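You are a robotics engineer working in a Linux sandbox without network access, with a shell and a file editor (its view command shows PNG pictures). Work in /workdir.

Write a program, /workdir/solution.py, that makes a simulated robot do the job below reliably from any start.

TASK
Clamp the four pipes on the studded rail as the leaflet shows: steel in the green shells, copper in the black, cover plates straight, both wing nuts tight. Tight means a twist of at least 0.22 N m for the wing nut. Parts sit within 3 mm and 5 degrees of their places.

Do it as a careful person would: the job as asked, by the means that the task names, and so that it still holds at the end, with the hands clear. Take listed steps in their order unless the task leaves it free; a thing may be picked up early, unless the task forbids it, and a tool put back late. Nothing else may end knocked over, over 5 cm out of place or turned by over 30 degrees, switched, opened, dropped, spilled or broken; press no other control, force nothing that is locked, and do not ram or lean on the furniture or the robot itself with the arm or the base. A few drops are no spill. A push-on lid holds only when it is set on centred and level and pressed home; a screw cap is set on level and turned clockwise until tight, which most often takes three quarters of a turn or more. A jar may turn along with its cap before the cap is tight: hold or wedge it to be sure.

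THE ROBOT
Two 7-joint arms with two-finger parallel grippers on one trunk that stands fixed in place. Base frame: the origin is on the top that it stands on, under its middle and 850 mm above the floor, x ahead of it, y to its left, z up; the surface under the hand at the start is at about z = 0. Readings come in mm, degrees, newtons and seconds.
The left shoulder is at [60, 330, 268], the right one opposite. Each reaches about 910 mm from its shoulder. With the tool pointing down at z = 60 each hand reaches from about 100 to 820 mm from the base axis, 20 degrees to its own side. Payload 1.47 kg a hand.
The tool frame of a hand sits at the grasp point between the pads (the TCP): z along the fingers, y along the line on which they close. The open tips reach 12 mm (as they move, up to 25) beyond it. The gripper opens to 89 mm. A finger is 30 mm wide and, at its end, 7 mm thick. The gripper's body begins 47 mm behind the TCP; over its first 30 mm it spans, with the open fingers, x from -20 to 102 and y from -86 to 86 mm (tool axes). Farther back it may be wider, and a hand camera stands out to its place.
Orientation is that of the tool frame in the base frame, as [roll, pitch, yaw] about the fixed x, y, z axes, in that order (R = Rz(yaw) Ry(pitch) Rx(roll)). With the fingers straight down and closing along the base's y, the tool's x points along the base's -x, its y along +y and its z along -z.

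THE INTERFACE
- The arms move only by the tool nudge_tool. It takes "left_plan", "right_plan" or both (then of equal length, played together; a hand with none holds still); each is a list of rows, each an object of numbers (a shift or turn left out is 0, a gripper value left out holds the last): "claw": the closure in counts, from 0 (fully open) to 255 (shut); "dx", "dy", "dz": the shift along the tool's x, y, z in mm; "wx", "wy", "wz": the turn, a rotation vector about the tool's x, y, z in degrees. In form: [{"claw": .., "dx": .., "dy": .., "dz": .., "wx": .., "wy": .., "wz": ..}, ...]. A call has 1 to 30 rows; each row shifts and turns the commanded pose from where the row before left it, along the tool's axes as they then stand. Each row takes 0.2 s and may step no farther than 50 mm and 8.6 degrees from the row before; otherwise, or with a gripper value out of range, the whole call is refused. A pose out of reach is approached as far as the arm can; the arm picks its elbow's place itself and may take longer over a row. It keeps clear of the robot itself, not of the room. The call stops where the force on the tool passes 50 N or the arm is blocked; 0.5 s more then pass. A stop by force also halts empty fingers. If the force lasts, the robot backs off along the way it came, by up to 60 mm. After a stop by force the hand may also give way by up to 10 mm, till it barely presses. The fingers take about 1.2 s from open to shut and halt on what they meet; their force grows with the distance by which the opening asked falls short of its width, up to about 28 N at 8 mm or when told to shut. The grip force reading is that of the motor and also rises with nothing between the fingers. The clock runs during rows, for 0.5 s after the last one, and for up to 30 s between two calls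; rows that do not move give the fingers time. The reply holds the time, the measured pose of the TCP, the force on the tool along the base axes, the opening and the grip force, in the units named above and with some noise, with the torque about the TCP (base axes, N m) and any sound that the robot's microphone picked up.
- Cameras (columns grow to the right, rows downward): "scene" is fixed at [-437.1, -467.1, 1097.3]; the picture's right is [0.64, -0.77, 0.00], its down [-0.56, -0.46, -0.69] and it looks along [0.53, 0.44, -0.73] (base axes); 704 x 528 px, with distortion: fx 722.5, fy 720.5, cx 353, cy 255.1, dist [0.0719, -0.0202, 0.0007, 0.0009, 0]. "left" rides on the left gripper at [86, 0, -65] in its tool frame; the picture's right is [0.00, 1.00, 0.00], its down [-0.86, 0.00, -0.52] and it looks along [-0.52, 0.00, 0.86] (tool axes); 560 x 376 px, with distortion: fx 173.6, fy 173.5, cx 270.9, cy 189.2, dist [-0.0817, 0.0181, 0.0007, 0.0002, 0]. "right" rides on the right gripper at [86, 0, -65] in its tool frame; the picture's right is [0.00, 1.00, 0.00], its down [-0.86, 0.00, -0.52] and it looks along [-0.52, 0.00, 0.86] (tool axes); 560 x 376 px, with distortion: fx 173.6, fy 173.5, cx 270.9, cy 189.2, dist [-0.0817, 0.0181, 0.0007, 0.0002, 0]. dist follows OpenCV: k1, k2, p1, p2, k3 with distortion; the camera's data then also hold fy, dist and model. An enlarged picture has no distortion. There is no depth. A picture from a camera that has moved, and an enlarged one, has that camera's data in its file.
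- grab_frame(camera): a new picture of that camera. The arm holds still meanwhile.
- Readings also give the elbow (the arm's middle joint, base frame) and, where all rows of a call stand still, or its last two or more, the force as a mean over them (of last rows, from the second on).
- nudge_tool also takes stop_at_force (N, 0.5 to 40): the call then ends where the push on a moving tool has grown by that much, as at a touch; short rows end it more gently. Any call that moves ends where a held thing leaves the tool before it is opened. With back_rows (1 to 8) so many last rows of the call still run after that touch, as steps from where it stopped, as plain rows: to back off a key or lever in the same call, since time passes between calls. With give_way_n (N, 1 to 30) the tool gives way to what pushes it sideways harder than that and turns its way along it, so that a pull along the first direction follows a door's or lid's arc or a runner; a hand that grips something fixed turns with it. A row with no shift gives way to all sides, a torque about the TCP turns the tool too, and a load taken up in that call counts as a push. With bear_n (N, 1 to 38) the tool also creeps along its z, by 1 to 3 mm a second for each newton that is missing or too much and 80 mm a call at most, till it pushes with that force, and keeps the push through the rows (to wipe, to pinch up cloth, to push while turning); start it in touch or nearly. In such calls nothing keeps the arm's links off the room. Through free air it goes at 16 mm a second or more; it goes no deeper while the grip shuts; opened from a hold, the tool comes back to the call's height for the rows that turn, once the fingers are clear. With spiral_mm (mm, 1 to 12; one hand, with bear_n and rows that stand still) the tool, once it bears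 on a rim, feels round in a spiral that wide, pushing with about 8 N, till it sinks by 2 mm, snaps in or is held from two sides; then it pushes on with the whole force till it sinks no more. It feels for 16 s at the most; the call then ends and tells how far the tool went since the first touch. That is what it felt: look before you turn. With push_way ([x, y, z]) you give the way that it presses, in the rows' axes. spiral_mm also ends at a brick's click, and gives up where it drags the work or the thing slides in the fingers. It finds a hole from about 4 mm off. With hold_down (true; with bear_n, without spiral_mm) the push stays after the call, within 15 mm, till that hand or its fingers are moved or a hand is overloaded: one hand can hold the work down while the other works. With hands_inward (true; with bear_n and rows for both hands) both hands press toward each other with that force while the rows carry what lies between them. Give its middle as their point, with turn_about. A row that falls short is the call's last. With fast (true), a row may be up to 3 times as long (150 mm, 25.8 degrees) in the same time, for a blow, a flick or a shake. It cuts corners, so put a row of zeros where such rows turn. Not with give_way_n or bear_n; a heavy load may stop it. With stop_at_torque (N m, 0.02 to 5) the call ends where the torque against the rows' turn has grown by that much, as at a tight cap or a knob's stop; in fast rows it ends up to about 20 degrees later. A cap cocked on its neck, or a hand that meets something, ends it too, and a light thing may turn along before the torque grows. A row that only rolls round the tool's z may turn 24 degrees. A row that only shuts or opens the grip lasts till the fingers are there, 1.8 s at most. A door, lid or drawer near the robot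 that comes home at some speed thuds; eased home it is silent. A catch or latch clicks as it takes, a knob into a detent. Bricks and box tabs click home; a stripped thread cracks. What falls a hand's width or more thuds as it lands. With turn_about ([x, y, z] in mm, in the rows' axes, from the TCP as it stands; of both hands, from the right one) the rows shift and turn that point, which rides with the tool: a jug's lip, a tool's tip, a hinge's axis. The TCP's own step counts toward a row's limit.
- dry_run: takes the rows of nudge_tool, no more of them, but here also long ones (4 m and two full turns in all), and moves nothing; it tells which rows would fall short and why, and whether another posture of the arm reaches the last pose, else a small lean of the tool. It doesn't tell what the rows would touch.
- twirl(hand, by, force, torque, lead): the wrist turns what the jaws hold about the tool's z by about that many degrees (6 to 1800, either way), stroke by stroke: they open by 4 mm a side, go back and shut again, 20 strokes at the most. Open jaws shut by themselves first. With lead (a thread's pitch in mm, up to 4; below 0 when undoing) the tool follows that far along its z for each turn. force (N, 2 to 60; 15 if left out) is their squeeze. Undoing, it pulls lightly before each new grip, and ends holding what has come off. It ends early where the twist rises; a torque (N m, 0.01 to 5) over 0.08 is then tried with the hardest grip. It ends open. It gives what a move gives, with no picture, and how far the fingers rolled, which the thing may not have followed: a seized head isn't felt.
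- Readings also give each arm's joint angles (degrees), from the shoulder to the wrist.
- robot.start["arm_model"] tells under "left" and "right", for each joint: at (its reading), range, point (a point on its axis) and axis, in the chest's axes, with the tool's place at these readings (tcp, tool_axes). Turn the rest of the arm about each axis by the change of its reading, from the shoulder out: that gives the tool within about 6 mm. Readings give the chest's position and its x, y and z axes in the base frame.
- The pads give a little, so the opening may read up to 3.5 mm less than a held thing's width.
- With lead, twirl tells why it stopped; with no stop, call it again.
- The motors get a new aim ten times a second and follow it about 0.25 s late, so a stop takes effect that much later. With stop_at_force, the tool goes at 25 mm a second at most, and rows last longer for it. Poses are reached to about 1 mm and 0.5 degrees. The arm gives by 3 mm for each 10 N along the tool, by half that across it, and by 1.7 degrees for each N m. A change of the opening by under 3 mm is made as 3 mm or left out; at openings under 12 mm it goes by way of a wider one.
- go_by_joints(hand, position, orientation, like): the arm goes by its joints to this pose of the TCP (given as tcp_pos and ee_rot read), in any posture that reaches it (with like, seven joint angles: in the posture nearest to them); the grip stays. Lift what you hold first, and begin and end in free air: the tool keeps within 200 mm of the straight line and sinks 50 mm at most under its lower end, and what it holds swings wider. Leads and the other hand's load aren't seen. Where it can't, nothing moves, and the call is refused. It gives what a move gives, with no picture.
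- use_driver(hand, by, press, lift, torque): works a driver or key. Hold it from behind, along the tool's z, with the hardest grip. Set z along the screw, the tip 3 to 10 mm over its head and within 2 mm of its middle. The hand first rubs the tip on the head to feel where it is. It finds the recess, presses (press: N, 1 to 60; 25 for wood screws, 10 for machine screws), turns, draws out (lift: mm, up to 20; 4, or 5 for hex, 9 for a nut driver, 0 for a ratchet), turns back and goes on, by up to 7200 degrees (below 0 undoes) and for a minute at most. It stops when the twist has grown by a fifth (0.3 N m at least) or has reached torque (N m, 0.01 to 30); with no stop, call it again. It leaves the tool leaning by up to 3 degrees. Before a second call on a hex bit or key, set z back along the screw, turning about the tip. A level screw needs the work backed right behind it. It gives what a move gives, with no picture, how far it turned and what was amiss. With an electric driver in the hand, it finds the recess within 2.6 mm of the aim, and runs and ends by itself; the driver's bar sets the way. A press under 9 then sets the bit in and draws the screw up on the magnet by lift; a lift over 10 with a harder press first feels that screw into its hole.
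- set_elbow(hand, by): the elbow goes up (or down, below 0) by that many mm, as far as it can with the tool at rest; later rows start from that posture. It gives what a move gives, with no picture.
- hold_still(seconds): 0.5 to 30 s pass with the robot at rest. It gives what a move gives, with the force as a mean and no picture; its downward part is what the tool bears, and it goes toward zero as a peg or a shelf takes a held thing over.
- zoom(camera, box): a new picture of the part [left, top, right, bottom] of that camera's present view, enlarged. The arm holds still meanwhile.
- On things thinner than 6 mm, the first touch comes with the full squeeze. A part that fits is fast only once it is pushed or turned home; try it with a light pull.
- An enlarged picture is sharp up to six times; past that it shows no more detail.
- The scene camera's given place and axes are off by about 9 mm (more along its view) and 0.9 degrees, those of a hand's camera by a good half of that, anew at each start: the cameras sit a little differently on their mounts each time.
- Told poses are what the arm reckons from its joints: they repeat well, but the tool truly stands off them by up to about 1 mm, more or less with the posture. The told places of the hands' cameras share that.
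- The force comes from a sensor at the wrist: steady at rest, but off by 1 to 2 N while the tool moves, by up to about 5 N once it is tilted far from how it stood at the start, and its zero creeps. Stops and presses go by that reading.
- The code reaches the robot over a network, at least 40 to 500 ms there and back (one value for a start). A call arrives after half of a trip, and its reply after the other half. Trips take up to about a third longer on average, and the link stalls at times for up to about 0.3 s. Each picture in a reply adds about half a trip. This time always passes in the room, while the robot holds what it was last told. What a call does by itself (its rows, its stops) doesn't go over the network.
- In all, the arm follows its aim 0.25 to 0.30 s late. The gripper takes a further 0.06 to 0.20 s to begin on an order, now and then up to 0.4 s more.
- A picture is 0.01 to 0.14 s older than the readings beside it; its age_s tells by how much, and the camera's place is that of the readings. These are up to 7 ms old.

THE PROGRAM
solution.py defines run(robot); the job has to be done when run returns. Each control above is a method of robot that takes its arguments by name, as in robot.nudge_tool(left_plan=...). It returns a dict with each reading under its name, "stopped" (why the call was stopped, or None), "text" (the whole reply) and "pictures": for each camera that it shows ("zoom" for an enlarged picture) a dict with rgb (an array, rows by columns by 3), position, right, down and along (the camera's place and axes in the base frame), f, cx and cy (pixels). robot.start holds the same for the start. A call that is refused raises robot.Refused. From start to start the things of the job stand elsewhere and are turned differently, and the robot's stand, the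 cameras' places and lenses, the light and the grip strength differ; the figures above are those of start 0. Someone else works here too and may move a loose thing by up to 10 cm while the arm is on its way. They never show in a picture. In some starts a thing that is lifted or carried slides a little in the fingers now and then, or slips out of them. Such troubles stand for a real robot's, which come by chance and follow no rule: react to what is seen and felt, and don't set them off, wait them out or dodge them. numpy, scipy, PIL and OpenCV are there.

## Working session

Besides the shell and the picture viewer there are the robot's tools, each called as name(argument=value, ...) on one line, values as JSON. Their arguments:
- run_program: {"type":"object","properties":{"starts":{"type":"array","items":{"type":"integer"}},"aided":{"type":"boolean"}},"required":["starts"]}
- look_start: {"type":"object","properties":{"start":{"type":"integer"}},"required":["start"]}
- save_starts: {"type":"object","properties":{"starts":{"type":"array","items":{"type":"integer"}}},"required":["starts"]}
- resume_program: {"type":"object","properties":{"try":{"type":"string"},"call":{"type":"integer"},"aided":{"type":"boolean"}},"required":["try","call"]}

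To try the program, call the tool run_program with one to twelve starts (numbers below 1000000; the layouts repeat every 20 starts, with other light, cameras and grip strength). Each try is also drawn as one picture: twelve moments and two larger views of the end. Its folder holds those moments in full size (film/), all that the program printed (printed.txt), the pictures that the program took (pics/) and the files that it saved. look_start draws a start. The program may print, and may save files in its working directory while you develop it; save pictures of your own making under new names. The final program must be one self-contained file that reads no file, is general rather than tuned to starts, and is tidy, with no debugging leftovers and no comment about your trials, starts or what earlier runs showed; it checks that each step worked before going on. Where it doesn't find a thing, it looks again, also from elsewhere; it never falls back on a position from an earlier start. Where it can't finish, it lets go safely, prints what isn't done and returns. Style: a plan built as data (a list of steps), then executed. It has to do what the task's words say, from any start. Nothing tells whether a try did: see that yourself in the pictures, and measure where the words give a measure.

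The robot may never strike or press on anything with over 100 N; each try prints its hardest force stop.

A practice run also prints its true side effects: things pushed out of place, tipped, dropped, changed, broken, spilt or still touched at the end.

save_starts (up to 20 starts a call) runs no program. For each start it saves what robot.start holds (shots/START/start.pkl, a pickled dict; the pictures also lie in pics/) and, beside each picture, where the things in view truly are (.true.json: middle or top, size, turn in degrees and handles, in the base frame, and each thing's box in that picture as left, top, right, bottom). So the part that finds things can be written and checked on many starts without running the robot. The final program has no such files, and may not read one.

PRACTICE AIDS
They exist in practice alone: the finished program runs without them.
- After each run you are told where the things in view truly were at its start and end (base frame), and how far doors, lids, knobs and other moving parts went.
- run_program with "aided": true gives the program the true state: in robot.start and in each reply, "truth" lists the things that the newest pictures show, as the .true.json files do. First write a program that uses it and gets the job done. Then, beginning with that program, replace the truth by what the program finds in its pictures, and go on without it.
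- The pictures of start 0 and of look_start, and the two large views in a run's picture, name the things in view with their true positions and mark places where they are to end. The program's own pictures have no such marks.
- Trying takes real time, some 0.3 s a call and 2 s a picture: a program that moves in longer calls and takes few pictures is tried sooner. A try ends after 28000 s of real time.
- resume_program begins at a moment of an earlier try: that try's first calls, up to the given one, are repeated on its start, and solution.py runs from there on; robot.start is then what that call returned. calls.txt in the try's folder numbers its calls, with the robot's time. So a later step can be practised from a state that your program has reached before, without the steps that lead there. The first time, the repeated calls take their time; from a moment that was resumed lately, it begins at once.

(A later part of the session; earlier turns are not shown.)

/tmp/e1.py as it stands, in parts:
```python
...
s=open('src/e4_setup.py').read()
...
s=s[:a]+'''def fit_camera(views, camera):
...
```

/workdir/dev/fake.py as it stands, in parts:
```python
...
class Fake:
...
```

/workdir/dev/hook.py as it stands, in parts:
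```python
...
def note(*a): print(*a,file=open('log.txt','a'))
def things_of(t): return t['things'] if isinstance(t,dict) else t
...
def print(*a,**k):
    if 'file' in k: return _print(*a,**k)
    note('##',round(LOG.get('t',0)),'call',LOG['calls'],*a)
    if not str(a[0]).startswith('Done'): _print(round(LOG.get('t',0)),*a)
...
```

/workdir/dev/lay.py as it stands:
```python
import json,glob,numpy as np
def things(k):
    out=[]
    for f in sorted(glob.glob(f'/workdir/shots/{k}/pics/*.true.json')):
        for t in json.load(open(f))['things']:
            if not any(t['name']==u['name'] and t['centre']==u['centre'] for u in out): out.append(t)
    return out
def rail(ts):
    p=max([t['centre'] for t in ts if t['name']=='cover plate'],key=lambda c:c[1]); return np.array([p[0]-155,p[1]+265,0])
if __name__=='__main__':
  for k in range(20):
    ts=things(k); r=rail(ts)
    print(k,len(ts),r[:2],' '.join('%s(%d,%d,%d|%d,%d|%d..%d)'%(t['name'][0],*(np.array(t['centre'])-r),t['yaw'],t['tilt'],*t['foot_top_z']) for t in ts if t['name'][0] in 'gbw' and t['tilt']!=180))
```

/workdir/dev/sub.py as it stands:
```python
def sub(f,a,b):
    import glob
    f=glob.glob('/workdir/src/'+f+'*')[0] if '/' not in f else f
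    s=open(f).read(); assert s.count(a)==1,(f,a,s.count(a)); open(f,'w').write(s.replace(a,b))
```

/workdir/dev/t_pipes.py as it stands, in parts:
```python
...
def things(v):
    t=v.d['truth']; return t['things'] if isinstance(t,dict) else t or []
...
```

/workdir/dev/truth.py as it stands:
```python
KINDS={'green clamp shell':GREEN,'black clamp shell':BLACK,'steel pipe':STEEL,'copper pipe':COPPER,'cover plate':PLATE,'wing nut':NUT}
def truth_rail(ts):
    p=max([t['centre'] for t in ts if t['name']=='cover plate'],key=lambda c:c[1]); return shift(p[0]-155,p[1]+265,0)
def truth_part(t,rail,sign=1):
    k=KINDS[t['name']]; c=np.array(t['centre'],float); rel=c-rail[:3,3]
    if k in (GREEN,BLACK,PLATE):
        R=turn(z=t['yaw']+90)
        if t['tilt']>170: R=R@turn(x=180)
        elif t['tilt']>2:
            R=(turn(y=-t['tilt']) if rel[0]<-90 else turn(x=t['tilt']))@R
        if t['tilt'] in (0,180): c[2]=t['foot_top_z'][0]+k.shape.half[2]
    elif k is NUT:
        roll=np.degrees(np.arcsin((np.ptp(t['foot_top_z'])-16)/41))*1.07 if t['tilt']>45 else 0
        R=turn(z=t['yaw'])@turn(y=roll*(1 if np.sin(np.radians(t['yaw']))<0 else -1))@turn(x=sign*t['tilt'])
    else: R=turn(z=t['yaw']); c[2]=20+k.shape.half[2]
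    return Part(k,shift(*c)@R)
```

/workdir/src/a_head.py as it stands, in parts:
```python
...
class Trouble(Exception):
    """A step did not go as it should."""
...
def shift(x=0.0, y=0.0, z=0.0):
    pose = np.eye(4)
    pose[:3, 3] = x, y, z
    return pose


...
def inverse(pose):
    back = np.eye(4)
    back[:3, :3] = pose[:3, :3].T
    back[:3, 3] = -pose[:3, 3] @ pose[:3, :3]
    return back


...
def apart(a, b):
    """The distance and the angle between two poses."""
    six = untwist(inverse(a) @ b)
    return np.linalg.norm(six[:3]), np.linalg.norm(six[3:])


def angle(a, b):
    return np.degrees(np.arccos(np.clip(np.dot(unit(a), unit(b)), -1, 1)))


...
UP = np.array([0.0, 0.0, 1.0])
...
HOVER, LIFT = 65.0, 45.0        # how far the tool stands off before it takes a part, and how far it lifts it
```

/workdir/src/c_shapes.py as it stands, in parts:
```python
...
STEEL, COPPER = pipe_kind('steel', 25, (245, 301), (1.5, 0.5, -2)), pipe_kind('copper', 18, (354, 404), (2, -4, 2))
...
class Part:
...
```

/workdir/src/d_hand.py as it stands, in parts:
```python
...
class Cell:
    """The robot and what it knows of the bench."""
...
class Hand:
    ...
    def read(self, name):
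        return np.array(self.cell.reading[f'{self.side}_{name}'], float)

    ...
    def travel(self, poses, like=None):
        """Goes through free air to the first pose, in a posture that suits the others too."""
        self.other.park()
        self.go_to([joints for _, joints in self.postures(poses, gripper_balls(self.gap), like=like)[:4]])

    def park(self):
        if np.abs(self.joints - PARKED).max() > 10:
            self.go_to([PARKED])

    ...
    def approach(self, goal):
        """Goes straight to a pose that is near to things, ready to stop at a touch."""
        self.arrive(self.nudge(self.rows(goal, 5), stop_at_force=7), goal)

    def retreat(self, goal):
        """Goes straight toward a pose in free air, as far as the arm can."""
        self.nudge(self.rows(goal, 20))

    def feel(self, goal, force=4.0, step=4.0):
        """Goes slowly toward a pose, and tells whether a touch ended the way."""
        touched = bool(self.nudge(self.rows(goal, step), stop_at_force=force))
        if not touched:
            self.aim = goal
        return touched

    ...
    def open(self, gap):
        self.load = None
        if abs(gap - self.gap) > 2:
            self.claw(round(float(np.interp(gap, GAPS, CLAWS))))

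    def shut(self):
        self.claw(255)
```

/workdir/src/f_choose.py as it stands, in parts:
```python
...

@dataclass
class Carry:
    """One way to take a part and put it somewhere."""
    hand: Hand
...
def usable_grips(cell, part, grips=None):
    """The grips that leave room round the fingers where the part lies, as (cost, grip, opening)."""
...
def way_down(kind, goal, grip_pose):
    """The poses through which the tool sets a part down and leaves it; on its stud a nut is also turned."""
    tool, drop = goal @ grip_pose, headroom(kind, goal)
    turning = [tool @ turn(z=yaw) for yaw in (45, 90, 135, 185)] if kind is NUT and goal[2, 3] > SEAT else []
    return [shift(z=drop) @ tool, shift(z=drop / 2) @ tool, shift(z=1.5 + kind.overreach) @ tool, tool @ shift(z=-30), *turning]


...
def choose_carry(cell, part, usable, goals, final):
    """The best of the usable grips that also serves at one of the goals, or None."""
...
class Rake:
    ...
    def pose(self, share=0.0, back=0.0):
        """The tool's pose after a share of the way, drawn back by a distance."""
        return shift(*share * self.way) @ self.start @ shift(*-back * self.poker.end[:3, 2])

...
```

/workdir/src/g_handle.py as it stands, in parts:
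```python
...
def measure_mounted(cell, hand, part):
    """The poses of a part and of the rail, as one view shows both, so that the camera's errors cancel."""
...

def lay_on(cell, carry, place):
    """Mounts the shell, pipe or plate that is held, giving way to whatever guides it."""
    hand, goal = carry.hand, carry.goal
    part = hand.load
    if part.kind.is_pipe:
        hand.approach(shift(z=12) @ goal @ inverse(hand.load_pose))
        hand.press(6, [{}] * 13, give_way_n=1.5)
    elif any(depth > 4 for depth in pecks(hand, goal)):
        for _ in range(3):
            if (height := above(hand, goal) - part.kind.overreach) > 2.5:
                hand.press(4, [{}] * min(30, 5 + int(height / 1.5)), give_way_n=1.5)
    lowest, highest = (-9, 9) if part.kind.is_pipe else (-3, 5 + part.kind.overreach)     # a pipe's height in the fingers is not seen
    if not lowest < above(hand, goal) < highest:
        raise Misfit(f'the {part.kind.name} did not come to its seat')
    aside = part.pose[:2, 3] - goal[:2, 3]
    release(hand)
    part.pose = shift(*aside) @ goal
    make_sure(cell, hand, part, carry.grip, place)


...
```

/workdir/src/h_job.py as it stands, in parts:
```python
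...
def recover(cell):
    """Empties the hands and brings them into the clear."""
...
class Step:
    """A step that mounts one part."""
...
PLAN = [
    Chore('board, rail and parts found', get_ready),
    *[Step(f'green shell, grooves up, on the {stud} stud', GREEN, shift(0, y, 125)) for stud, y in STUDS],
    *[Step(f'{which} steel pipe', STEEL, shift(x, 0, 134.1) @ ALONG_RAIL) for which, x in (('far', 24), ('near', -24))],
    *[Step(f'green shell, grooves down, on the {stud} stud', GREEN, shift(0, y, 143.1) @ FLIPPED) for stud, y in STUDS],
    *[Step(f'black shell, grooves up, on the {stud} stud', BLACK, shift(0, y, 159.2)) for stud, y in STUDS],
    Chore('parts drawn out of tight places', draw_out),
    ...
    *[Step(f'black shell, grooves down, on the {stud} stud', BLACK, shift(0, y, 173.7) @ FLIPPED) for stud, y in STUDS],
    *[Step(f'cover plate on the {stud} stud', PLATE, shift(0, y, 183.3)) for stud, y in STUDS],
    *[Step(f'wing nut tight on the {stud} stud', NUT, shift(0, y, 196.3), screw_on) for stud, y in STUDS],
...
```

```bash
cd /workdir; cat src/e3_find.py src/e1_view.py; sed -n 1,45p src/b_arm.py; cat dev/dry.py dev/dryall.sh dev/embed.py dev/load.py
```

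```text
# ---------------------------------------------------------------- finding pipes

CAPS = -109.0, 109.0        # where the coloured caps are along a pipe


def spread_out(*axes):
    """All combinations of steps along some axes, each given as its reach to both sides and its number of steps."""
    return np.array(list(itertools.product(*(np.linspace(-reach, reach, count) for reach, count in axes))))


def cap_merits(view, kind, poses, caps, solids):
    """How clearly these caps of a pipe show, for each of a stack of poses round the middle one."""
    tint, eye, pose = view.tone @ np.float32(kind.cap_tint), view.camera[:3, 3], poses[len(poses) // 2]
    ring = np.array([(x, *point) for x in caps for point in arc(0, 0, kind.shape.half[1], count=73)])
    points, normals = apply(pose, ring), unit(ring * (0, 1, 1)) @ pose[:3, :3].T
    facing = (unit(eye - points) * normals).sum(1) > 0.25
    seen = facing & view.shows(view.where(points), 6) & ~hidden_by([*solids, *view.fingers()], eye, points)
    if seen.sum() < 10:
        return np.zeros(len(poses))
    inner, cap, outer = (sample(tint, view.where(apply(poses, ring[seen] * (1 + x / CAPS[1], 1, 1)))) for x in (-2.5, 0, 2.5))
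    return (cap - 0.6 * inner - 0.4 * outer).sum(1) / max(seen.sum(), 0.5 * facing.sum())


def fit_pipe(view, kind, pose, solids, along, aside):
    """The fit of a pipe that may lie so far along and aside from a pose."""
    for fineness in (1, 0.25):
        moves = fineness * spread_out((along, 25), (aside, 13), (aside / 2, 7))
        trials = np.array([pose @ twist([x, y, 0, 0, 0, yaw]) for x, y, yaw in moves])
        merits = cap_merits(view, kind, trials, CAPS, solids)
        pose = trials[np.argmax(merits * (1 - moves ** 2 @ (0, 0.003, 0.015)))]
    return Fit(merits.max(), merits.max(), pose)


def likely_pipes(cell, view, kind):
    """Poses at which a view shows a long bar, lightest along its middle, that is not a known pipe; the clearest first."""
    known = [part for part in cell.parts if part.kind.is_pipe and part.pose[2, 3] < SEAT]
    steps, flank, middle = np.arange(-340, 341, 2), round(kind.shape.half[1] / 3), view.point(view.size / 2, 30)
    grid = middle + np.dstack([*np.meshgrid(steps, steps), np.zeros((len(steps),) * 2)])
    pixels, found = view.where(grid), []
    shown = view.shows(pixels)
    shown[shown] = ~hidden_by(cell.screens(*known) + view.robot, view.camera[:3, 3], grid[shown])
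    layers = np.dstack([sample(view.tone.mean(2), pixels), sample(view.likeness(kind.colour), pixels) * shown])
    for yaw in range(0, 180, 3):
        turned = cv2.warpAffine(layers, cv2.getRotationMatrix2D((len(steps) // 2,) * 2, yaw, 1), shown.shape)
        turned = cv2.blur(turned, (5, 1))
        flanks = np.array([np.roll(turned, side * flank, 0) for side in (1, -1)])
        signs = np.clip((turned[..., 0] - flanks[..., 0].max(0)) / 0.1, -1, 1) * np.minimum(2 * flanks[..., 1].min(0), 1)
        merits = cv2.blur(signs, (111, 1), borderType=cv2.BORDER_CONSTANT)
        found += [(line.max(), shift(*middle) @ turn(z=yaw) @ shift(steps[np.argmax(line)], y))
                  for y, line in zip(steps, merits) if line.max() > 0.35]
    taken = [part.pose for part in known if part.kind is kind]
    for _, pose in sorted(found, key=lambda entry: -entry[0]):
        if all(np.abs(apply(inverse(other) @ pose, [(-50, 0, 0), (50, 0, 0)])[:, 1]).max() > 16 for other in taken):
            taken.append(pose)
            yield pose


def locate_cap(views, kind, pose, cap, reach, solids):
    """The fit of a pipe that is shifted, within a reach, until one of its caps shows as it does in both views."""
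    sight = apply(pose, (cap, 0, 0)) - views[0].camera[:3, 3]
    moves = spread_out((reach, 49), (reach / 4, 9), (reach, 27)) @ np.array([pose[:3, 0], pose[:3, 1], sight / sight[2]])
    trials = np.tile(pose, (len(moves), 1, 1))
    trials[:, :3, 3] += moves
    merits = np.min([cap_merits(view, kind, trials, [cap], solids) for view in views], 0)
    return Fit(merits.max(), merits.max(), trials[np.argmax(merits)])


def view_caps(cell, hand, pose):
    """For each cap of a pipe, a view from where the hand is, and one from a step away, if possible along the pipe."""
    start, caps = hand.aim, apply(pose, np.outer(CAPS, (1, 0, 0)))

    def drawback(way):
        seen = apply(inverse(start @ hand.camera), caps - way)
        cramped = finger_room(cell.solids(), shift(*way)[None] @ start, [hand.gap])[0] < 25
        return (np.abs(seen[:, :2]) / seen[:, 2:] / (1.5, 1)).max() - abs(way @ pose[:3, 0]) / 300 + 10 * cramped

    way = min((apply(turn(z=yaw), 90 * pose[:3, 0]) for yaw in (0, 180, 45, -45, 135, -135)), key=drawback)
    first = [snap(hand, cap, 75) for cap in caps]
    hand.retreat(shift(*way) @ start)
    second = [snap(hand, cap, 75) for cap in caps]
    hand.retreat(start)
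    return list(zip(first, second))


def rolled(pose, way):
    """A pipe's pose, turned about its axis until its z points this way as nearly as it can."""
    _, y, z = way @ pose[:3, :3]
    return pose @ turn(x=np.degrees(np.arctan2(-y, z)))


def locate_pipe(cell, hand, kind, pose):
    """The fit of a pipe near a pose, at any height and tilt: its clearer cap is located, and it is swung round that to suit the other."""
    sights, solids = dict(zip(CAPS, view_caps(cell, hand, pose))), cell.screens()
    toward_eye = sights[CAPS[0]][0].camera[:3, 3] - pose[:3, 3]
    for reach in (40, 16, 6):
        pose = rolled(pose, toward_eye)
        fits = {cap: locate_cap(views, kind, pose, cap, reach, solids) for cap, views in sights.items()}
        other, cap = sorted(fits, key=lambda cap: fits[cap].quality)
        turns = spread_out((reach, 161), (reach / 8, 15))
        trials = np.array([fits[cap].pose @ shift(cap) @ turn(y=pitch, z=yaw) @ shift(-cap) for pitch, yaw in turns])
        merits = sum(cap_merits(view, kind, trials, [other], []) for view in sights[other])
        pose = trials[np.argmax(merits - turns ** 2 @ (0.0003, 0.01))]
    points = apply(pose, kind.shape.points)
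    sunk = max((cell.ground(points) - points[:, 2]).max() - 3, 0)
    return Fit(fits[cap].quality, fits[cap].evidence, shift(*sunk * toward_eye / toward_eye[2]) @ rolled(pose, UP))


# ---------------------------------------------------------------- finding parts

def laid(kind, pose, height):
    """A pose raised or lowered until the part's lowest point is at a height."""
    return shift(z=height - apply(pose, kind.shape.corners)[:, 2].min()) @ pose


def seated(cell, kind, pose, eye, flat=False):
    """A pose slid along the line of sight until the part touches what is under it; if flat, what is under its middle."""
    way = (pose[:3, 3] - eye) / (eye[2] - pose[2, 3])
    steps = np.arange(-30, 40, 0.2)[:, None, None] * way
    points = apply(pose, kind.shape.points[::3]) + steps
    touching = (points[..., 2] <= cell.ground(pose[:3, 3] + steps if flat else points) + 0.1).any(1)
    return shift(*steps[np.argmax(touching), 0]) @ pose


def lying_poses(cell, kind, point, margin):
    """The poses in which a part may lie at a point: flat on something, or leaning over the board's edge."""
    bases = [(np.eye(4), float(cell.ground(point)))]
    local = apply(inverse(cell.board @ BOARD[0]), point)[:2]
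    for axis, beyond in enumerate(np.abs(local) - BOARD[1][:2]):
        if -margin < beyond < kind.shape.half[0]:
            edge = np.cross(UP, cell.board[:3, axis] * np.sign(local[axis]))
            bases += [(twist([0, 0, 0, *edge * tilt]), 0.0) for tilt in (14, 28)]
    for rest, (tilt, height) in itertools.product(kind.rests, bases):
        for yaw in np.arange(0, 180 if abs(rest[2, 2]) > 0.99 else 360, kind.yaw_step):
            yield laid(kind, shift(*point) @ tilt @ turn(z=yaw) @ rest, height)


def fit_part(view, kind, pose, solids, spread, reaches, axes=np.eye(4)):
    return refine(view, kind.shape, kind.colour, pose, spread, reaches, solids, axes)


def polish(cell, view, kind, pose, solids):
    """The best fit of a lying part near a pose; it lies flat unless a tilt fits clearly better."""
    eye = view.camera[:3, 3]
    free = fit_part(view, kind, seated(cell, kind, pose, eye), solids, [4, 4, 0.01, 7, 7, 7], [4, 3, 2, 1.5])
    free = fit_part(view, kind, seated(cell, kind, free.pose, eye), solids, [3, 3, 0.01, 5, 5, 5], [2, 1.2, 0.8])
    ups = [(rest @ twin)[2, :3] for rest in kind.rests for twin in kind.twins]
    up = min(ups, key=lambda up: angle(up, free.pose[2, :3]))
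    if (tilt := angle(up, free.pose[2, :3])) > 16:
        return free
    level = seated(cell, kind, free.pose @ aligning(up, free.pose[2, :3]), eye, flat=True)
    flat = fit_part(view, kind, level, solids, [3, 3, 0.01, 0.01, 0.01, 4], [2.5, 1.5, 1, 0.8])
    return flat if flat.quality > free.quality - 0.07 * (tilt < 7) else free


def level_wings(cell, pose):
    """A nut's pose with its wings as level as the ground lets them be: it rolls at the least touch."""
    ups = [(rest @ twin)[2, :3] for rest in NUT.rests for twin in NUT.twins if rest[2, 0] == 0]
    level = pose @ aligning(min(ups, key=lambda up: angle(up, pose[2, :3])), pose[2, :3])
    height = cell.ground(pose[:3, 3] + [(*edge, 0) for edge in arc(0, 0, 4)]).max()
    for roll in sorted(range(-36, 37, 3), key=abs):
        trial = laid(NUT, level @ turn(z=roll), height)
        points = apply(trial, NUT.shape.points)
        if (points[:, 2] > cell.ground(points) - 0.5).all():
            return trial
    return pose


def on_top(cell, view, kind, pose, solids, without):
    """For a part that would be partly inside others at a pose, the fit that has it lying on them; else None."""
    others = [part for part in cell.parts if part is not without and part.pose[2, 3] < SEAT]
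    ways = np.arange(40)[:, None] * unit(view.camera[:3, 3] - pose[:3, 3])
    points = apply(pose, kind.shape.filling) + ways[:, None]
    clear = distance_to_boxes(points, [solid for part in others for solid in part.solids()]).min(1) > -1.5
    if clear[0] or any(np.linalg.norm(pose[:3, 3] + ways - part.pose[:3, 3], axis=1).min() < 12 for part in others):
        return None
    pose = shift(*ways[np.argmax(clear)]) @ pose
    pose = fit_part(view, kind, pose, solids, [4, 4, 4, 7, 7, 7], [4, 3, 2, 1.5]).pose
    return fit_part(view, kind, pose, solids, [3, 3, 3, 5, 5, 5], [2, 1.2, 0.8])


def identify(cell, view, kind, point, radius, guess=None, without=None):
    """The best fit of a part within a radius of a point: of a pipe as high as guessed, of others in any way that they may lie."""
    solids = in_the_way(view, cell.screens(without) + moved(cell.board, [LEAFLET_RIM]), point, radius + kind.shape.half[0])
    if kind.is_pipe:
        return fit_pipe(view, kind, fit_pipe(view, kind, guess, solids, radius + 2, 8).pose, solids, 6, 4)
    scanner = Scanner(view, kind.colour, view.scale(point), kind.grain)
    trials = [scanner.place(kind.shape, pose, radius) for pose in lying_poses(cell, kind, point, radius)]
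    trials.sort(key=lambda trial: -trial[0])
    poses = [guess] * (guess is not None) + [pose for _, pose in trials[:kind.trials]]
    fits = [polish(cell, view, kind, pose, solids) for pose in poses]
    raised = [top for fit in fits if (top := on_top(cell, view, kind, fit.pose, solids, without)) and top.quality > 1.5 * kind.least]
    fit = max(fits + raised, key=lambda fit: fit.evidence)
    return Fit(fit.quality, fit.evidence, level_wings(cell, fit.pose)) if kind is NUT and fit not in raised else fit


def signs_of(view, kind, size):
    """For each pixel, how much it looks like a piece of a part of this kind and size."""
    span = size * view.scale(view.point(view.size / 2, 20))
    edges = np.sort([blur(layer, 0.35 * span) for layer in view.edges()], 0)
    if kind is NUT:
        return blur(cv2.dilate(view.likeness(kind.colour), np.ones((9, 9))), 0.2 * span) * edges[:4].mean(0) / 0.25
    return view.likeness(kind.colour) * np.minimum(edges[-3] / 0.04, 1)


def likely_points(cell, view, kind):
    """Points at which a view may show a part that is not yet known, the likeliest first."""
    step, size = 3, min(kind.shape.half[0], 40)
    xs, ys = np.meshgrid(np.arange(-300, 320, step), np.arange(-620, 560, step), indexing='ij')
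    grid = apply(cell.board, np.c_[xs.ravel(), ys.ravel(), np.full(xs.size, 20)])
    pixels = view.where(grid).reshape(*xs.shape, 2)
    signs = sample(signs_of(view, kind, size), pixels) * view.shows(pixels)
    while True:
        lit = np.flatnonzero(signs > 0.02)
        hiding = [(pose, half + 5) for pose, half in cell.screens() + view.robot]
        signs.flat[lit[hidden_by(hiding, view.camera[:3, 3], grid[lit])]] = 0
        heap = blur(signs, 0.45 * size / step)
        if heap.max() < 0.12:
            return
        point = grid[np.argmax(heap)]
        signs[np.linalg.norm(grid - point, axis=1).reshape(xs.shape) < size] = 0
        yield point


def likely_fits(cell, view, kind):
    """Close fits at the places where a view may show a part that is not yet known."""
    hand, size = view.hand, kind.shape.half[0]
    if kind.is_pipe:
        wide = snap(hand, view.point(view.size / 2, 30), 300)
        yield from (locate_pipe(cell, hand, kind, pose) for pose in likely_pipes(cell, wide, kind))
        return
    for point in likely_points(cell, view, kind):
        fit = identify(cell, snap(hand, point, 1.5 * size + 6), kind, point, 0.5 * size + 6)
        if 0.5 < fit.quality / kind.least < 1.8:        # perhaps only a piece of the part was met
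            fit = identify(cell, snap(hand, fit.pose[:3, 3], 2 * size + 6), kind, fit.pose[:3, 3], size + 6, fit.pose)
        yield fit


def admit(cell, kind, fit):
    """Adds the part that a fit shows, if the fit is good and the part a new one."""
    if fit.quality > kind.least and distance_to_boxes(fit.pose[None, :3, 3], cell.screens())[0] > min(kind.shape.half.min() - 2, 6):
        cell.parts.append(Part(kind, fit.pose))
        return True
    return False


def discover(cell, view, kind):
    """Adds the parts that a view shows, at their places on the board or elsewhere."""
    for home in (cell.board @ shift(*place) for place in kind.homes):
        point = home[:3, 3]
        if view.shows(view.where(point), 30) and distance_to_boxes(point[None], cell.screens())[0] > 3:
            fit = identify(cell, snap(view.hand, point, kind.shape.half[0] + 8), kind, point, 8, home)
            _, aside, _, _, _, yaw = untwist(inverse(home) @ fit.pose)
            if not kind.is_pipe or abs(aside) + abs(yaw) < 4:       # else the pipe rides on its slot's lips
                admit(cell, kind, fit)
    failures, fits = 0, likely_fits(cell, view, kind)
    while failures < 3 and cell.count(kind) < kind.count and (fit := next(fits, None)):
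        failures += not admit(cell, kind, fit)


def survey(cell, kinds, near=None):
    """Looks over the bench, from one side and then from another, until all parts of these kinds are known."""
    spots = list(apply(cell.board, SPOTS))
    if near is not None:
        spots = [near, near] + sorted(spots, key=lambda spot: np.linalg.norm(spot - near))
    for spot in spots * 2:
        missing, key = [kind for kind in kinds if cell.count(kind) < kind.count], tuple(np.round(spot / 20))
        if not missing:
            break
        if hand := go_to_see(cell, spot, 310, (14, 4, 26), unlike=cell.eyes.get(key)):
            view = snap(hand, spot, 190)
            cell.eyes[key] = view.camera[:3, 3]
            for kind in missing:
                discover(cell, view, kind)


# ---------------------------------------------------------------- pictures

BINS = 8                # the directions into which edges are sorted


def blur(image, sigma):
    return cv2.GaussianBlur(image, (0, 0), sigma)


def sample(image, pixels):
    flat = pixels.reshape(1, -1, 2) if pixels.ndim == 2 else pixels
    values = cv2.remap(image, flat.astype(np.float32), None, cv2.INTER_LINEAR, borderMode=cv2.BORDER_REPLICATE)
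    return values[0] if pixels.ndim == 2 else values


class View:
    """An enlarged picture from a hand's camera."""

    def __init__(self, picture, hand):
        self.hand, self.tool, self.gap = hand, hand.pose, hand.gap
        self.rgb, self.focal, self.centre = picture['rgb'], picture['f'], np.array([picture['cx'], picture['cy']])
        self.size = np.array(self.rgb.shape[1::-1])
        self.smooth = blur(self.rgb.astype(np.float32), 1.0)
        self.tone = np.log(self.smooth + 30)
        self.cache = {}
        self.robot = self.fingers() + hand.cell.robot_solids()

    @property
    def camera(self):
        return self.tool @ self.hand.camera

    def pixels(self, points):
        """Where points of the camera's frame show."""
        return points[..., :2] / np.maximum(points[..., 2:], 1.0) * self.focal + self.centre

    def where(self, points):
        """Where points of the base frame show."""
        return self.pixels(apply(inverse(self.camera), points))

    def shows(self, pixels, border=2):
        return ((pixels > border) & (pixels < self.size - 1 - border)).all(-1)

    def point(self, pixel, height):
        """The point at this height that shows at a pixel."""
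        ray = self.camera[:3, :3] @ np.r_[(pixel - self.centre) / self.focal, 1]
        return self.camera[:3, 3] + ray * (height - self.camera[2, 3]) / ray[2]

    def scale(self, point):
        """Pixels for each mm at a point of the base frame."""
        return self.focal / max(apply(inverse(self.camera), point)[2], 1.0)

    def likeness(self, colour):
        """How much each pixel looks like a colour, from 0 to 1."""
        if colour not in self.cache:
            self.cache[colour] = colour_likeness(self.smooth, colour)
        return self.cache[colour]

    def edges(self):
        """For each direction, how clearly a sharp edge runs across it at each pixel, from 0 to 1."""
        if 'edges' not in self.cache:
            across, down = (cv2.Sobel(self.tone, cv2.CV_32F, *order) / 8 for order in ((1, 0), (0, 1)))
            xx, xy, yy = (blur((a * b).sum(2), 0.7) for a, b in ((across, across), (across, down), (down, down)))
            grain = np.sqrt(np.percentile(xx + yy, 30))
            maps = []
            for heading in np.arange(BINS) * np.pi / BINS:
                c, s = np.cos(heading), np.sin(heading)
                power = np.maximum(xx * c * c + 2 * xy * c * s + yy * s * s, 0).astype(np.float32)
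                ridge = np.maximum(np.sqrt(power) - 0.8 * blur(np.sqrt(power), 3.5) - grain, 0)
                maps.append(np.minimum(ridge / 0.025, 1) * (power / (xx + yy + 1e-9)) ** 2)
            self.cache['edges'] = np.array(maps, np.float32)
        return self.cache['edges']

    def fingers(self):
        """The fingers as solids."""
        y, z = self.gap / 2, finger_reach(self.gap)
        pieces = [((-16.5, y, -40), (16.5, y + 7, z)), ((-7, y, -40), (7, y + 14, z - 8)), ((-20, y - 2, -60), (22, y + 30, z - 36))]
        return [box(np.multiply(low, (1, side, 1)), np.multiply(high, (1, side, 1)), self.tool) for low, high in pieces for side in (1, -1)]


def colour_likeness(rgb, colour):
    red, green, blue = np.moveaxis(rgb, -1, 0) + 8
    light = rgb.mean(-1) + 8
    warmth = (red - blue) / (red + blue)
    if colour == 'green':
        likeness = ((green - np.maximum(red, blue)) / green - 0.06) / 0.12
    elif colour == 'black':
        likeness = np.minimum((0.75 - light / np.percentile(light, 70)) / 0.2, (0.24 - np.abs(warmth)) / 0.08)
        likeness = np.minimum(likeness, 1 - colour_likeness(rgb, 'green'))
    elif colour == 'brass':
        likeness = np.minimum((warmth - 0.1) / 0.1, (green / red - 0.6) / 0.1)
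    elif colour == 'copper':
        likeness = np.minimum((warmth - 0.1) / 0.1, (0.75 - green / red) / 0.1)
    elif colour == 'wood':
        likeness = (warmth - 0.15) / 0.15
    else:
        likeness = np.minimum((0.22 - np.abs(warmth)) / 0.1, 1 - colour_likeness(rgb, 'green'))
    return np.clip(likeness, 0, 1).astype(np.float32)


def hidden_by(solids, eye, points):
    """Which points one of the solids hides from the eye."""
    hidden = np.zeros(len(points), bool)
    for pose, half in solids:
        back = inverse(pose)
        start = apply(back, eye)
        ways = apply(back, points) - start + 1e-9
        first, second = (-half - start) / ways, (half - start) / ways
        enter, leave = np.minimum(first, second).max(1), np.maximum(first, second).min(1)
        hidden |= (enter < leave) & (leave > 0) & (enter < 1 - 1.5 / np.linalg.norm(ways, axis=1))
    return hidden


def in_the_way(view, solids, point, radius):
    """The solids that may hide something within a radius of a point."""
    return [(pose, half) for pose, half in solids if hidden_by([(pose, half + radius)], view.camera[:3, 3], point[None])[0]]


def snap(hand, points, margin):
    """A view that holds these points of the base frame, with a margin round them."""
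    lens = hand.cell.robot.start['pictures'][hand.side]
    size = np.array(lens['rgb'].shape[1::-1], float)
    local = apply(inverse(hand.pose @ hand.camera), np.reshape(points, (-1, 3)))
    local = (local[:, None] + margin * np.array([(1, 0, 0), (-1, 0, 0), (0, 1, 0), (0, -1, 0)])).reshape(-1, 3)
    local[:, :2] = np.clip(local[:, :2] / np.maximum(local[:, 2:], 1), -1.7, 1.7)
    local[:, 2] = 1
    matrix = np.array([[lens['f'], 0, lens['cx']], [0, lens['fy'], lens['cy']], [0, 0, 1]])
    raw = cv2.projectPoints(local, np.zeros(3), np.zeros(3), matrix, np.array(lens['dist'], float))[0][:, 0]
    half = size / 2 * np.clip((np.ptp(raw, axis=0) / size).max(), 1 / 6, 0.9)
    middle = np.clip((raw.min(0) + raw.max(0)) / 2, half, size - half)
    frame = np.round(np.r_[middle - half, middle + half]).astype(int).tolist()
    return View(hand.cell.call('zoom', camera=hand.side, box=frame)['pictures']['zoom'], hand)


def sight_poses(hand, point, distance, slants, unlike, solids):
    """Tool poses from which the camera sees a point freely, with their costs, the nearest first."""
    options = []
    for yaw, bearing, slant in itertools.product(range(0, 360, 30), (0, 45, -45, 90, -90), slants):
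        way = apply(turn(z=yaw + bearing) @ turn(y=-slant), UP)
        tool = turn(z=yaw) @ DOWN
        tool[:3, 3] = point + distance * way - apply(tool, hand.camera[:3, 3])
        if unlike is None or angle(way, unlike - point) > 28:
            options.append((sum(apart(hand.pose, tool)) + 3 * (slant - slants[0]) ** 2 / 10 + abs(bearing), tool, way))
    costs, tools, ways = map(np.array, zip(*options))
    reaches = np.arange(45, distance, 15.0)
    hidden = np.maximum(30 * (1 - reaches / distance) - distance_to_boxes(point + reaches[:, None] * ways[:, None], solids), 0).max(1)
    costs += 30 * hidden
    free = finger_room(solids, tools, [hand.gap]) > 25
    return [(costs[i], tools[i]) for i in np.argsort(costs) if free[i]]


def go_to_see(cell, point, distance, slants, unlike=None, without=None):
    """Takes a camera to a clear sight of a point, from another side than `unlike`; returns its hand, or None."""
    for hand in cell.hands[::-1] if point[1] > 300 else cell.hands:
        for _, tool in sight_poses(hand, point, distance, slants, unlike, cell.solids(without))[:25]:
            if postures := hand.postures([tool], hand.body(), margin=24):
                with contextlib.suppress(Trouble):
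                    hand.travel([tool], postures[0][1])
                    return hand
    return None


# ---------------------------------------------------------------- room and robot as solids

def box(low, high, frame=np.eye(4)):
    """A solid as its middle's pose and its half sizes."""
    low, high = np.array(low, float), np.array(high, float)
    return frame @ shift(*(low + high) / 2), np.abs(high - low) / 2


def moved(frame, boxes):
    return [(frame @ pose, half) for pose, half in boxes]


def distance_to_boxes(points, boxes):
    """Each point's distance from the nearest box, below 0 inside one."""
    flat = points.reshape(-1, 3).astype(np.float32)
    nearest = np.full(len(flat), 1e3, np.float32)
    for pose, half in boxes:
        back = inverse(pose).astype(np.float32)
        over = np.abs(back[:3, :3] @ flat.T + back[:3, 3:]) - half.astype(np.float32)[:, None]
        outside = np.sqrt((np.maximum(over, 0) ** 2).sum(0))
        nearest = np.minimum(nearest, outside + np.minimum(over.max(0), 0))
    return nearest.reshape(points.shape[:-1])


def distance_between_balls(a, a_radius, b, b_radius):
    """The least gap between two sets of balls, for each of a stack of postures."""
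    square = (a ** 2).sum(-1)[..., :, None] + (b ** 2).sum(-1)[..., None, :] - 2 * a @ np.swapaxes(b, -1, -2)
    return (np.sqrt(np.maximum(square, 0)) - a_radius[:, None] - b_radius).min((-1, -2))


def finger_reach(gap):
    """How far the finger tips stand beyond the tool point at this opening."""
    return np.sqrt(55.0 ** 2 - (gap / 2 - 9) ** 2) - 30.0


def gripper_balls(gap):
    """The gripper as balls (x, y, z, radius) in the tool frame; all but the fingers have a margin."""
    y, z = gap / 2, finger_reach(gap)
    side = [(x, y + 3.3, z - back, 3.4) for x in np.linspace(-12.6, 12.6, 5) for back in (3.4, 10, 18, 27, 36)]
    side += [(x, y + out, z, 0) for x in (-15.5, 15.5) for out in (0, 6.6)]
    side += [(0, y + 7.5, z - 14, 6.5), (0, y + 9, z - 25, 7), (0, y + 12, z - 35, 9),
             (9, y + 11, z - 46, 12), (-9, y + 11, z - 46, 12), (0, y + 19, z - 52, 13),
             (0, y + 26, z - 63, 19.5), (0, y / 2 + 37, z / 2 - 77, 19),
# run a dev script on the kinematic stand-in: dry.py layout files...
import sys,os
exec(open('/workdir/dev/load.py').read()); exec(open('/workdir/dev/fake.py').read())
import shutil; D=os.environ.get('DRY','/tmp/dry'); shutil.rmtree(D,ignore_errors=True); os.makedirs(D); os.chdir(D)
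LOG={'n':0,'label':'','truth':lay.things(int(sys.argv[1])),'calls':0}
for f in sys.argv[2:]: exec(compile(open('/workdir/dev/'+f).read(),f,'exec'))
run(Fake(int(sys.argv[1])))
#!/bin/bash
# dry run on the given layouts, two at a time
cd /workdir
one(){ DRY=/tmp/dry$1 timeout 1500 python3 dev/dry.py $1 hook.py blind.py > /tmp/dry_$1.txt 2>&1; }
export -f one
printf '%s\n' "$@" | xargs -P2 -I{} bash -c 'one {}'
for k in "$@"; do echo "== $k: $(grep -c ' take ' /tmp/dry$k/log.txt) takes"; awk '{$1="";print}' /tmp/dry_$k.txt | uniq -c | cut -c1-170; done
import sys,base64,zlib
print("import base64,zlib\nSTATE=pickle.loads(zlib.decompress(base64.b64decode(%r)))"%base64.b64encode(zlib.compress(open(sys.argv[1],'rb').read())).decode())
import sys,glob,pickle,time,json,os
os.environ['OMP_NUM_THREADS']=os.environ['OPENBLAS_NUM_THREADS']='1'
sys.path.insert(0,'/workdir/dev')
for f in sorted(glob.glob('/workdir/src/*.py')): exec(compile(open(f).read(),f,'exec'))
np.set_printoptions(precision=2,suppress=True,linewidth=170); cv2.setNumThreads(1)
exec(open('/workdir/dev/truth.py').read())
import lay
BYNAME={k.name:k for k in KINDS.values()}
class FakeCell(Cell):
    def __init__(s,d):
        s.rail,s.board,s.hands,s.d=d['rail'],d.get('board',d['rail']),[],d
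        s.parts=[Part(BYNAME[n],P,pl) for n,P,pl in d['parts']]
    def robot_solids(s): return s.d.get('robot',[])
class FakeHand: pass
def loadview(f):
    d=pickle.load(open(f,'rb')); h=FakeHand(); h.side,h.camera,h.pose,h.gap,h.cell=d['side'],d['camera'],d['tool'],d['gap'],FakeCell(d)
    h.load,h.load_pose=(Part(BYNAME[d['load'][0]],np.eye(4)),d['load'][1]) if d.get('load') else (None,None)
    v=View(dict(rgb=cv2.imdecode(np.frombuffer(d['png'],np.uint8),1),f=d['f'],cx=d['cx'],cy=d['cy']),h); v.d=d; v.cell=h.cell; v.x=d['extra']; v.name=f.split('/')[-1][:-4]; v.file=f
    return v
def views(run,pat): return [loadview(f) for f in sorted(glob.glob(run+'/v*'+pat+'*.pkl'))]
def truths(run):
    k=int(run.rstrip('/').split('start')[-1])%20; ts=lay.things(k); rail=truth_rail(ts); return rail,[truth_part(t,rail) for t in ts]
def montage(ims,cols,scale=1,f='/workdir/v/a.png',names=None):
    ims=[cv2.resize(np.ascontiguousarray(i),None,fx=scale,fy=scale,interpolation=cv2.INTER_AREA) for i in ims]
    h=max(i.shape[0] for i in ims); w=max(i.shape[1] for i in ims); rows=(len(ims)+cols-1)//cols
    m=np.zeros((h*rows,w*cols,3),np.uint8)
    for k,i in enumerate(ims):
        if i.ndim==2: i=np.dstack([i]*3)
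        i=np.ascontiguousarray(i.astype(np.uint8))
        if names: cv2.putText(i,names[k],(3,11),0,.4,(255,0,0),1)
        m[k//cols*h:k//cols*h+i.shape[0],k%cols*w:k%cols*w+i.shape[1]]=i
    cv2.imwrite(f,m[...,::-1])
def overlay(v,items,k=1,colour=(255,0,255),im=None):
    im=cv2.resize(v.rgb,None,fx=k,fy=k,interpolation=cv2.INTER_CUBIC) if im is None else im
    for it in items:
        o=it if isinstance(it,Outline) else Outline(v,it[0],inverse(v.camera)@it[1],v.fingers())
        for p,r in zip(o.pixels,o.rim):
            p=(p+.5)*k-.5
            if 0<=p[0]<im.shape[1]-1 and 0<=p[1]<im.shape[0]-1: cv2.circle(im,(int(round(p[0])),int(round(p[1]))),1,colour if r else (0,255,255),-1)
    return im
```

```bash
cd /workdir; ls runs | tail -14; ls runs/055_start228 ; sed -n 140,200p runs/055_start228/calls.txt | cut -c1-200; wc -l runs/055_start228/calls.txt; ls runs/05[0-4]*/s*_choose.pkl 2>/dev/null | sed 's/\/s[0-9]*_choose.pkl//' | uniq -c
```

```text
054_start222
054_start223
055_start224
055_start225
055_start226
055_start227
055_start228
055_start229
055_start230
055_start231
055_start232
055_start233
055_start236
055_start242
calls.txt
film
film.png
pics
printed.txt
solution.py
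140 238.2 s nudge_tool
141 240.5 s nudge_tool
142 241.9 s nudge_tool
143 242.0 s zoom
144 243.4 s nudge_tool
145 245.3 s go_by_joints
146 247.2 s go_by_joints
147 247.3 s zoom
148 248.3 s nudge_tool
149 251.5 s nudge_tool
150 258.1 s nudge_tool
151 260.6 s nudge_tool
152 262.1 s nudge_tool
153 263.6 s nudge_tool
154 263.7 s zoom
155 265.6 s nudge_tool
156 267.1 s go_by_joints
157 267.2 s zoom
158 271.8 s go_by_joints
159 271.9 s zoom
160 273.2 s go_by_joints
161 273.3 s zoom
162 277.5 s go_by_joints
163 277.6 s zoom
164 281.6 s nudge_tool
165 283.6 s go_by_joints
166 285.2 s go_by_joints
167 286.6 s go_by_joints
168 286.8 s zoom
169 289.7 s nudge_tool
170 292.0 s nudge_tool
171 293.4 s nudge_tool
172 293.5 s zoom
173 294.9 s nudge_tool
174 296.9 s go_by_joints
175 298.0 s go_by_joints
176 298.1 s zoom
177 299.1 s nudge_tool
178 302.4 s nudge_tool
179 309.0 s nudge_tool
180 310.2 s nudge_tool
181 311.7 s nudge_tool
182 311.8 s zoom
183 313.7 s nudge_tool
184 314.6 s go_by_joints
185 314.7 s zoom
186 319.2 s go_by_joints
187 319.3 s zoom
188 321.2 s go_by_joints
189 321.3 s zoom
190 325.7 s go_by_joints
191 325.8 s zoom
192 329.6 s nudge_tool
193 334.2 s go_by_joints
194 335.5 s go_by_joints
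195 335.6 s zoom
196 338.6 s nudge_tool
197 340.9 s nudge_tool
198 342.3 s nudge_tool
199 342.4 s zoom
200 343.8 s nudge_tool
559 runs/055_start228/calls.txt
     17 runs/050_start200
     20 runs/050_start201
     59 runs/050_start203
     32 runs/050_start206
     17 runs/050_start209
     24 runs/052_start200
     14 runs/052_start201
     26 runs/052_start203
     28 runs/052_start206
     21 runs/053_start203
     19 runs/053_start209
```

```bash
cd /workdir; cat dev/sub.py; cat dev/blind.py; cat > /tmp/ed.py <<'E'
exec(open('dev/sub.py').read())
sub('g_','''def lay_on(cell, carry, place):''','''def slide_home(cell, pipe, carry):
    """Tells whether a pipe under its shells is in its place; if it is not, slides it along by as much as it is off."""
    hand, place = carry.hand, inverse(cell.rail) @ pipe.pose
    hand.open(carry.opening)
    hand.travel(way_down(pipe.kind, pipe.pose, carry.grip.pose), carry.setting)
    seen, rail = measure_mounted(cell, hand, pipe)
    along, tool = (inverse(rail @ place) @ seen)[0, 3], seen @ carry.grip.pose
    if abs(along) < 2:
        return True
    hand.approach(tool @ shift(z=-30))
    if not hand.feel(tool, 5) or apart(hand.pose, tool)[0] < 1.5:
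        hand.shut()
        hand.feel(shift(*-along * seen[:3, 0]) @ hand.aim, 8, 1)
        hand.open(carry.opening)
    hand.retreat(hand.aim @ shift(z=-HOVER))
    return False


def lay_on(cell, carry, place):''')
sub('h_','''@dataclass
class Chore:
    """A step that prepares others."""''','''def recheck(cell, kind, attempts=6):
    """Makes sure that the pipes of a kind have stayed in their places while their shells went on."""
    for pipe in [part for part in cell.parts if part.kind is kind and part.placed]:
        pipe.shunned.clear()
        for _ in range(attempts):
            if not (carry := choose_carry(cell, pipe, usable_grips(cell, pipe), [pipe.pose], False)):
                raise Trouble(f'a {kind.name} cannot be reached')
            try:
                if slide_home(cell, pipe, carry):
                    break
                print(f'a {kind.name} had shifted')
            except Trouble as trouble:
                print(f'checking a {kind.name}: {trouble}')
                pipe.shunned.append(carry.grip)
                recover(cell)
        else:
            raise Trouble(f'a {kind.name} is not seen in its place')


@dataclass
class Chore:
    """A step that prepares or checks others."""''')
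sub('h_','''    *[Step(f'black shell, grooves up''','''    Chore('steel pipes still in their places', lambda cell: recheck(cell, STEEL)),
    *[Step(f'black shell, grooves up''')
sub('h_','''    *[Step(f'cover plate on''','''    Chore('copper pipes still in their places', lambda cell: recheck(cell, COPPER)),
    *[Step(f'cover plate on''')
E
python3 /tmp/ed.py; diff -r src bak/src_055 | head -80; nproc
```

```text
def sub(f,a,b):
    import glob
    f=glob.glob('/workdir/src/'+f+'*')[0] if '/' not in f else f
    s=open(f).read(); assert s.count(a)==1,(f,a,s.count(a)); open(f,'w').write(s.replace(a,b))
# perception replaced by the model, for checking the logic and the ways offline
class _V:
    def __init__(s,hand): s.hand=hand; s.name='-'
def snap(hand,points,margin): return _V(hand)
def get_ready(cell):
    ts=things_of(cell.robot.start['truth']); cell.board=cell.rail=truth_rail(ts); cell.parts=[truth_part(t,cell.rail) for t in ts]
def identify(cell,views,kind,point,radius,guess=None,without=None):
    if kind is NUT and 1<angle(guess[:3,2],UP)<35: guess=laid(kind,guess@aligning(UP,guess[2,:3]),12)
    return Fit(1,1,guess)
def fit_on_rail(cell,view,part,pose): return Fit(1,1,pose)
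def fit_rail(cell,views,rail,*a): return Fit(1,1,rail)
def seen_in_hand(hand,*a): return hand.load_pose
def feed_over_stud(hand,goal): hand.glide(goal@inverse(hand.load_pose))
_g=grasp
def grasp(hand,part,grip): LOG['width']=grip.width; _g(hand,part,grip)
def _nut(cell,carry,place):
    h=carry.hand; p=h.load; h.glide(carry.goal@inverse(h.load_pose)); release(h); p.pose=carry.goal; p.placed=True
for _s in PLAN[-2:]: _s.mount=_nut
_co=Step.carry_out
def carry_out(step,cell):
    try: _co(step,cell,6)
    except Trouble as e:
        survey(cell,[]); p=min((p for p in cell.parts if p.kind is step.kind and not p.placed),key=lambda p:overturn(p.pose,step.goals(cell))); print('FAILED',step.words,p.pose[:3,3]-cell.rail[:3,3]); p.pose=step.goals(cell)[0]; p.placed=True
Step.carry_out=carry_out; PLAN[0].carry_out=get_ready
def sink(hand,goal,distance): hand.glide(goal@inverse(hand.load_pose))
_lo=lay_on
def lay_on2(cell,carry,place):
    h=carry.hand; p=h.load; h.glide(carry.goal@inverse(h.load_pose)); release(h); p.pose=carry.goal; p.placed=True
for _s in PLAN: _s.mount=lay_on2
def survey(cell,kinds,near=None): cell.parts+=LOG.pop('lost',[])
def _lose(cell,p): cell.parts.remove(p); LOG.setdefault('lost',[]).append(p)
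Cell.lose=_lose
_do=rake_out
def rake_out(cell,part,d):
    LOG['width']=0; _do(cell,part,d); print('rake',part.kind.name,d.way.round(),'PIPE' if d.poker.pipe else '')
    if cell.ground(part.pose[:3,3])==0:
        ups=[(r@t)[2,:3] for r in part.kind.rests for t in part.kind.twins]; up=min(ups,key=lambda u:angle(u,part.pose[2,:3])); part.pose=laid(part.kind,part.pose@aligning(up,part.pose[2,:3]),0)
diff -r src/g_handle.py bak/src_055/g_handle.py
212,229d211
< def slide_home(cell, pipe, carry):
<     """Tells whether a pipe under its shells is in its place; if it is not, slides it along by as much as it is off."""
<     hand, place = carry.hand, inverse(cell.rail) @ pipe.pose
<     hand.open(carry.opening)
<     hand.travel(way_down(pipe.kind, pipe.pose, carry.grip.pose), carry.setting)
<     seen, rail = measure_mounted(cell, hand, pipe)
<     along, tool = (inverse(rail @ place) @ seen)[0, 3], seen @ carry.grip.pose
<     if abs(along) < 2:
<         return True
<     hand.approach(tool @ shift(z=-30))
<     if not hand.feel(tool, 5) or apart(hand.pose, tool)[0] < 1.5:
<         hand.shut()
<         hand.feel(shift(*-along * seen[:3, 0]) @ hand.aim, 8, 1)
<         hand.open(carry.opening)
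<     hand.retreat(hand.aim @ shift(z=-HOVER))
<     return False
< 
< 
diff -r src/h_job.py bak/src_055/h_job.py
94,112d93
< def recheck(cell, kind, attempts=6):
<     """Makes sure that the pipes of a kind have stayed in their places while their shells went on."""
<     for pipe in [part for part in cell.parts if part.kind is kind and part.placed]:
<         pipe.shunned.clear()
<         for _ in range(attempts):
<             if not (carry := choose_carry(cell, pipe, usable_grips(cell, pipe), [pipe.pose], False)):
<                 raise Trouble(f'a {kind.name} cannot be reached')
<             try:
<                 if slide_home(cell, pipe, carry):
<                     break
<                 print(f'a {kind.name} had shifted')
<             except Trouble as trouble:
<                 print(f'checking a {kind.name}: {trouble}')
<                 pipe.shunned.append(carry.grip)
<                 recover(cell)
<         else:
<             raise Trouble(f'a {kind.name} is not seen in its place')
< 
< 
115c96
<     """A step that prepares or checks others."""
---
>     """A step that prepares others."""
161d141
<     Chore('steel pipes still in their places', lambda cell: recheck(cell, STEEL)),
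166d145
<     Chore('copper pipes still in their places', lambda cell: recheck(cell, COPPER)),
2
```

```bash
cd /workdir; cat > /tmp/ed.py <<'E'
exec(open('dev/sub.py').read())
sub('h_','''usable_grips(cell, pipe), [pipe.pose], False)):
                raise Trouble(f'a {kind.name} cannot''','''usable_grips(cell, pipe), [pipe.pose], True)):
                raise Trouble(f'a {kind.name} cannot''')
E
python3 /tmp/ed.py
cat > dev/inject.py <<'E'

_recheck=recheck
def recheck(cell,kind):
    pipes=[p for p in cell.parts if p.kind is kind and p.placed]
    for pipe,d in zip(pipes,(5,0) if kind is STEEL else (0,-5)):
        if d:
            pipe.shunned.clear(); carry=choose_carry(cell,pipe,usable_grips(cell,pipe),[pipe.pose],True)
            note(' INJECT',kind.name,d); true=pipe.pose; pipe.pose=true@shift(d); slide_home(cell,pipe,carry); pipe.pose=true
    note(' RECHECK',kind.name); _recheck(cell,kind)
_mm=measure_mounted
def measure_mounted(cell,hand,part):
    seen,rail=_mm(cell,hand,part)
    if part.kind.is_pipe:
        ts=things_of(LOG['truth'] or [])
        note('  ALONG',part.kind.name,hand.side,'seen in rail',f1((inverse(rail)@seen)[:3,3]),'truth',[(t['name'],t['centre']) for t in ts if t['name'].split()[0]==part.kind.name.split()[0] or 'rail' in t['name']])
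    return seen,rail
E
cat > /tmp/reach.py <<'E'
import sys,os
exec(open('/workdir/dev/load.py').read()); exec(open('/workdir/dev/fake.py').read())
steps=[s for s in PLAN if isinstance(s,Step)]
for k in range(20):
    LOG={'truth':lay.things(k)}
    cell=Cell(Fake(k)); ts=lay.things(k); cell.board=cell.rail=truth_rail(ts); out=[]
    for h in cell.hands: h.park()
    for kind,n in((STEEL,6),(COPPER,12)):
        cell.parts=[Part(s.kind,cell.rail@s.place,True) for s in steps[:n]]
        for pipe in [p for p in cell.parts if p.kind is kind]:
            c=choose_carry(cell,pipe,usable_grips(cell,pipe),[pipe.pose],True)
            out.append(None if c is None else (c.hand.side[0],round(c.opening),round(c.grip.pose[0,3]),round(angle((pipe.pose@c.grip.pose)[:3,2],-UP))))
    print(k,cell.rail[:2,3].round(),out,flush=True)
E
time python3 /tmp/reach.py
```

```text
0 [235. 250.] [('r', 33, 0, 0), ('r', 33, 0, 0), ('r', 26, 0, 0), ('r', 26, 0, 0)]
1 [235. 150.] [('r', 33, 0, 0), ('r', 33, 0, 0), ('r', 26, 0, 0), ('r', 26, 0, 0)]
2 [235. 250.] [('r', 33, 0, 0), ('r', 33, 0, 0), ('r', 26, 0, 0), ('r', 26, 0, 0)]
3 [235. 150.] [('r', 33, 0, 0), ('r', 33, 0, 0), ('r', 26, 0, 0), ('r', 26, 0, 0)]
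4 [235. 150.] [('r', 33, 0, 0), ('r', 33, 0, 0), ('r', 26, 0, 0), ('r', 26, 0, 0)]
5 [285. 100.] [('r', 33, 0, 0), ('r', 33, 0, 0), ('r', 26, 0, 0), ('r', 26, 0, 0)]
6 [285. 200.] [('r', 33, 0, 0), ('r', 33, 0, 0), ('r', 26, 0, 0), ('r', 26, 0, 0)]
7 [285.  50.] [('r', 33, 0, 0), ('r', 33, 0, 0), ('r', 26, 0, 0), ('r', 26, 0, 0)]
8 [235. 250.] [('r', 33, 0, 0), ('r', 33, 0, 0), ('r', 26, 0, 0), ('r', 26, 0, 0)]
9 [285. 100.] [('r', 33, 0, 0), ('r', 33, 0, 0), ('r', 26, 0, 0), ('r', 26, 0, 0)]
10 [285. 150.] [('r', 33, 0, 0), ('r', 33, 0, 0), ('r', 26, 0, 0), ('r', 26, 0, 0)]
11 [235. 150.] [('r', 33, 0, 0), ('r', 33, 0, 0), ('r', 26, 0, 0), ('r', 26, 0, 0)]
12 [285.  50.] [('r', 33, 0, 0), ('r', 33, 0, 0), ('r', 26, 0, 0), ('r', 26, 0, 0)]
13 [285. 100.] [('r', 33, 0, 0), ('r', 33, 0, 0), ('r', 26, 0, 0), ('r', 26, 0, 0)]
14 [235. 250.] [('r', 33, 0, 0), ('r', 33, 0, 0), ('r', 26, 0, 0), ('r', 26, 0, 0)]
15 [285. 100.] [('r', 33, 0, 0), ('r', 33, 0, 0), ('r', 26, 0, 0), ('r', 26, 0, 0)]
16 [235. 150.] [('r', 33, 0, 0), ('r', 33, 0, 0), ('r', 26, 0, 0), ('r', 26, 0, 0)]
17 [285. 150.] [('r', 33, 0, 0), ('r', 33, 0, 0), ('r', 26, 0, 0), ('r', 26, 0, 0)]
18 [285. 100.] [('r', 33, 0, 0), ('r', 33, 0, 0), ('r', 26, 0, 0), ('r', 26, 0, 0)]
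19 [235. 150.] [('r', 33, 0, 0), ('r', 33, 0, 0), ('r', 26, 0, 0), ('r', 26, 0, 0)]
real	0m32.559s
user	0m30.053s
sys	0m1.120s
```

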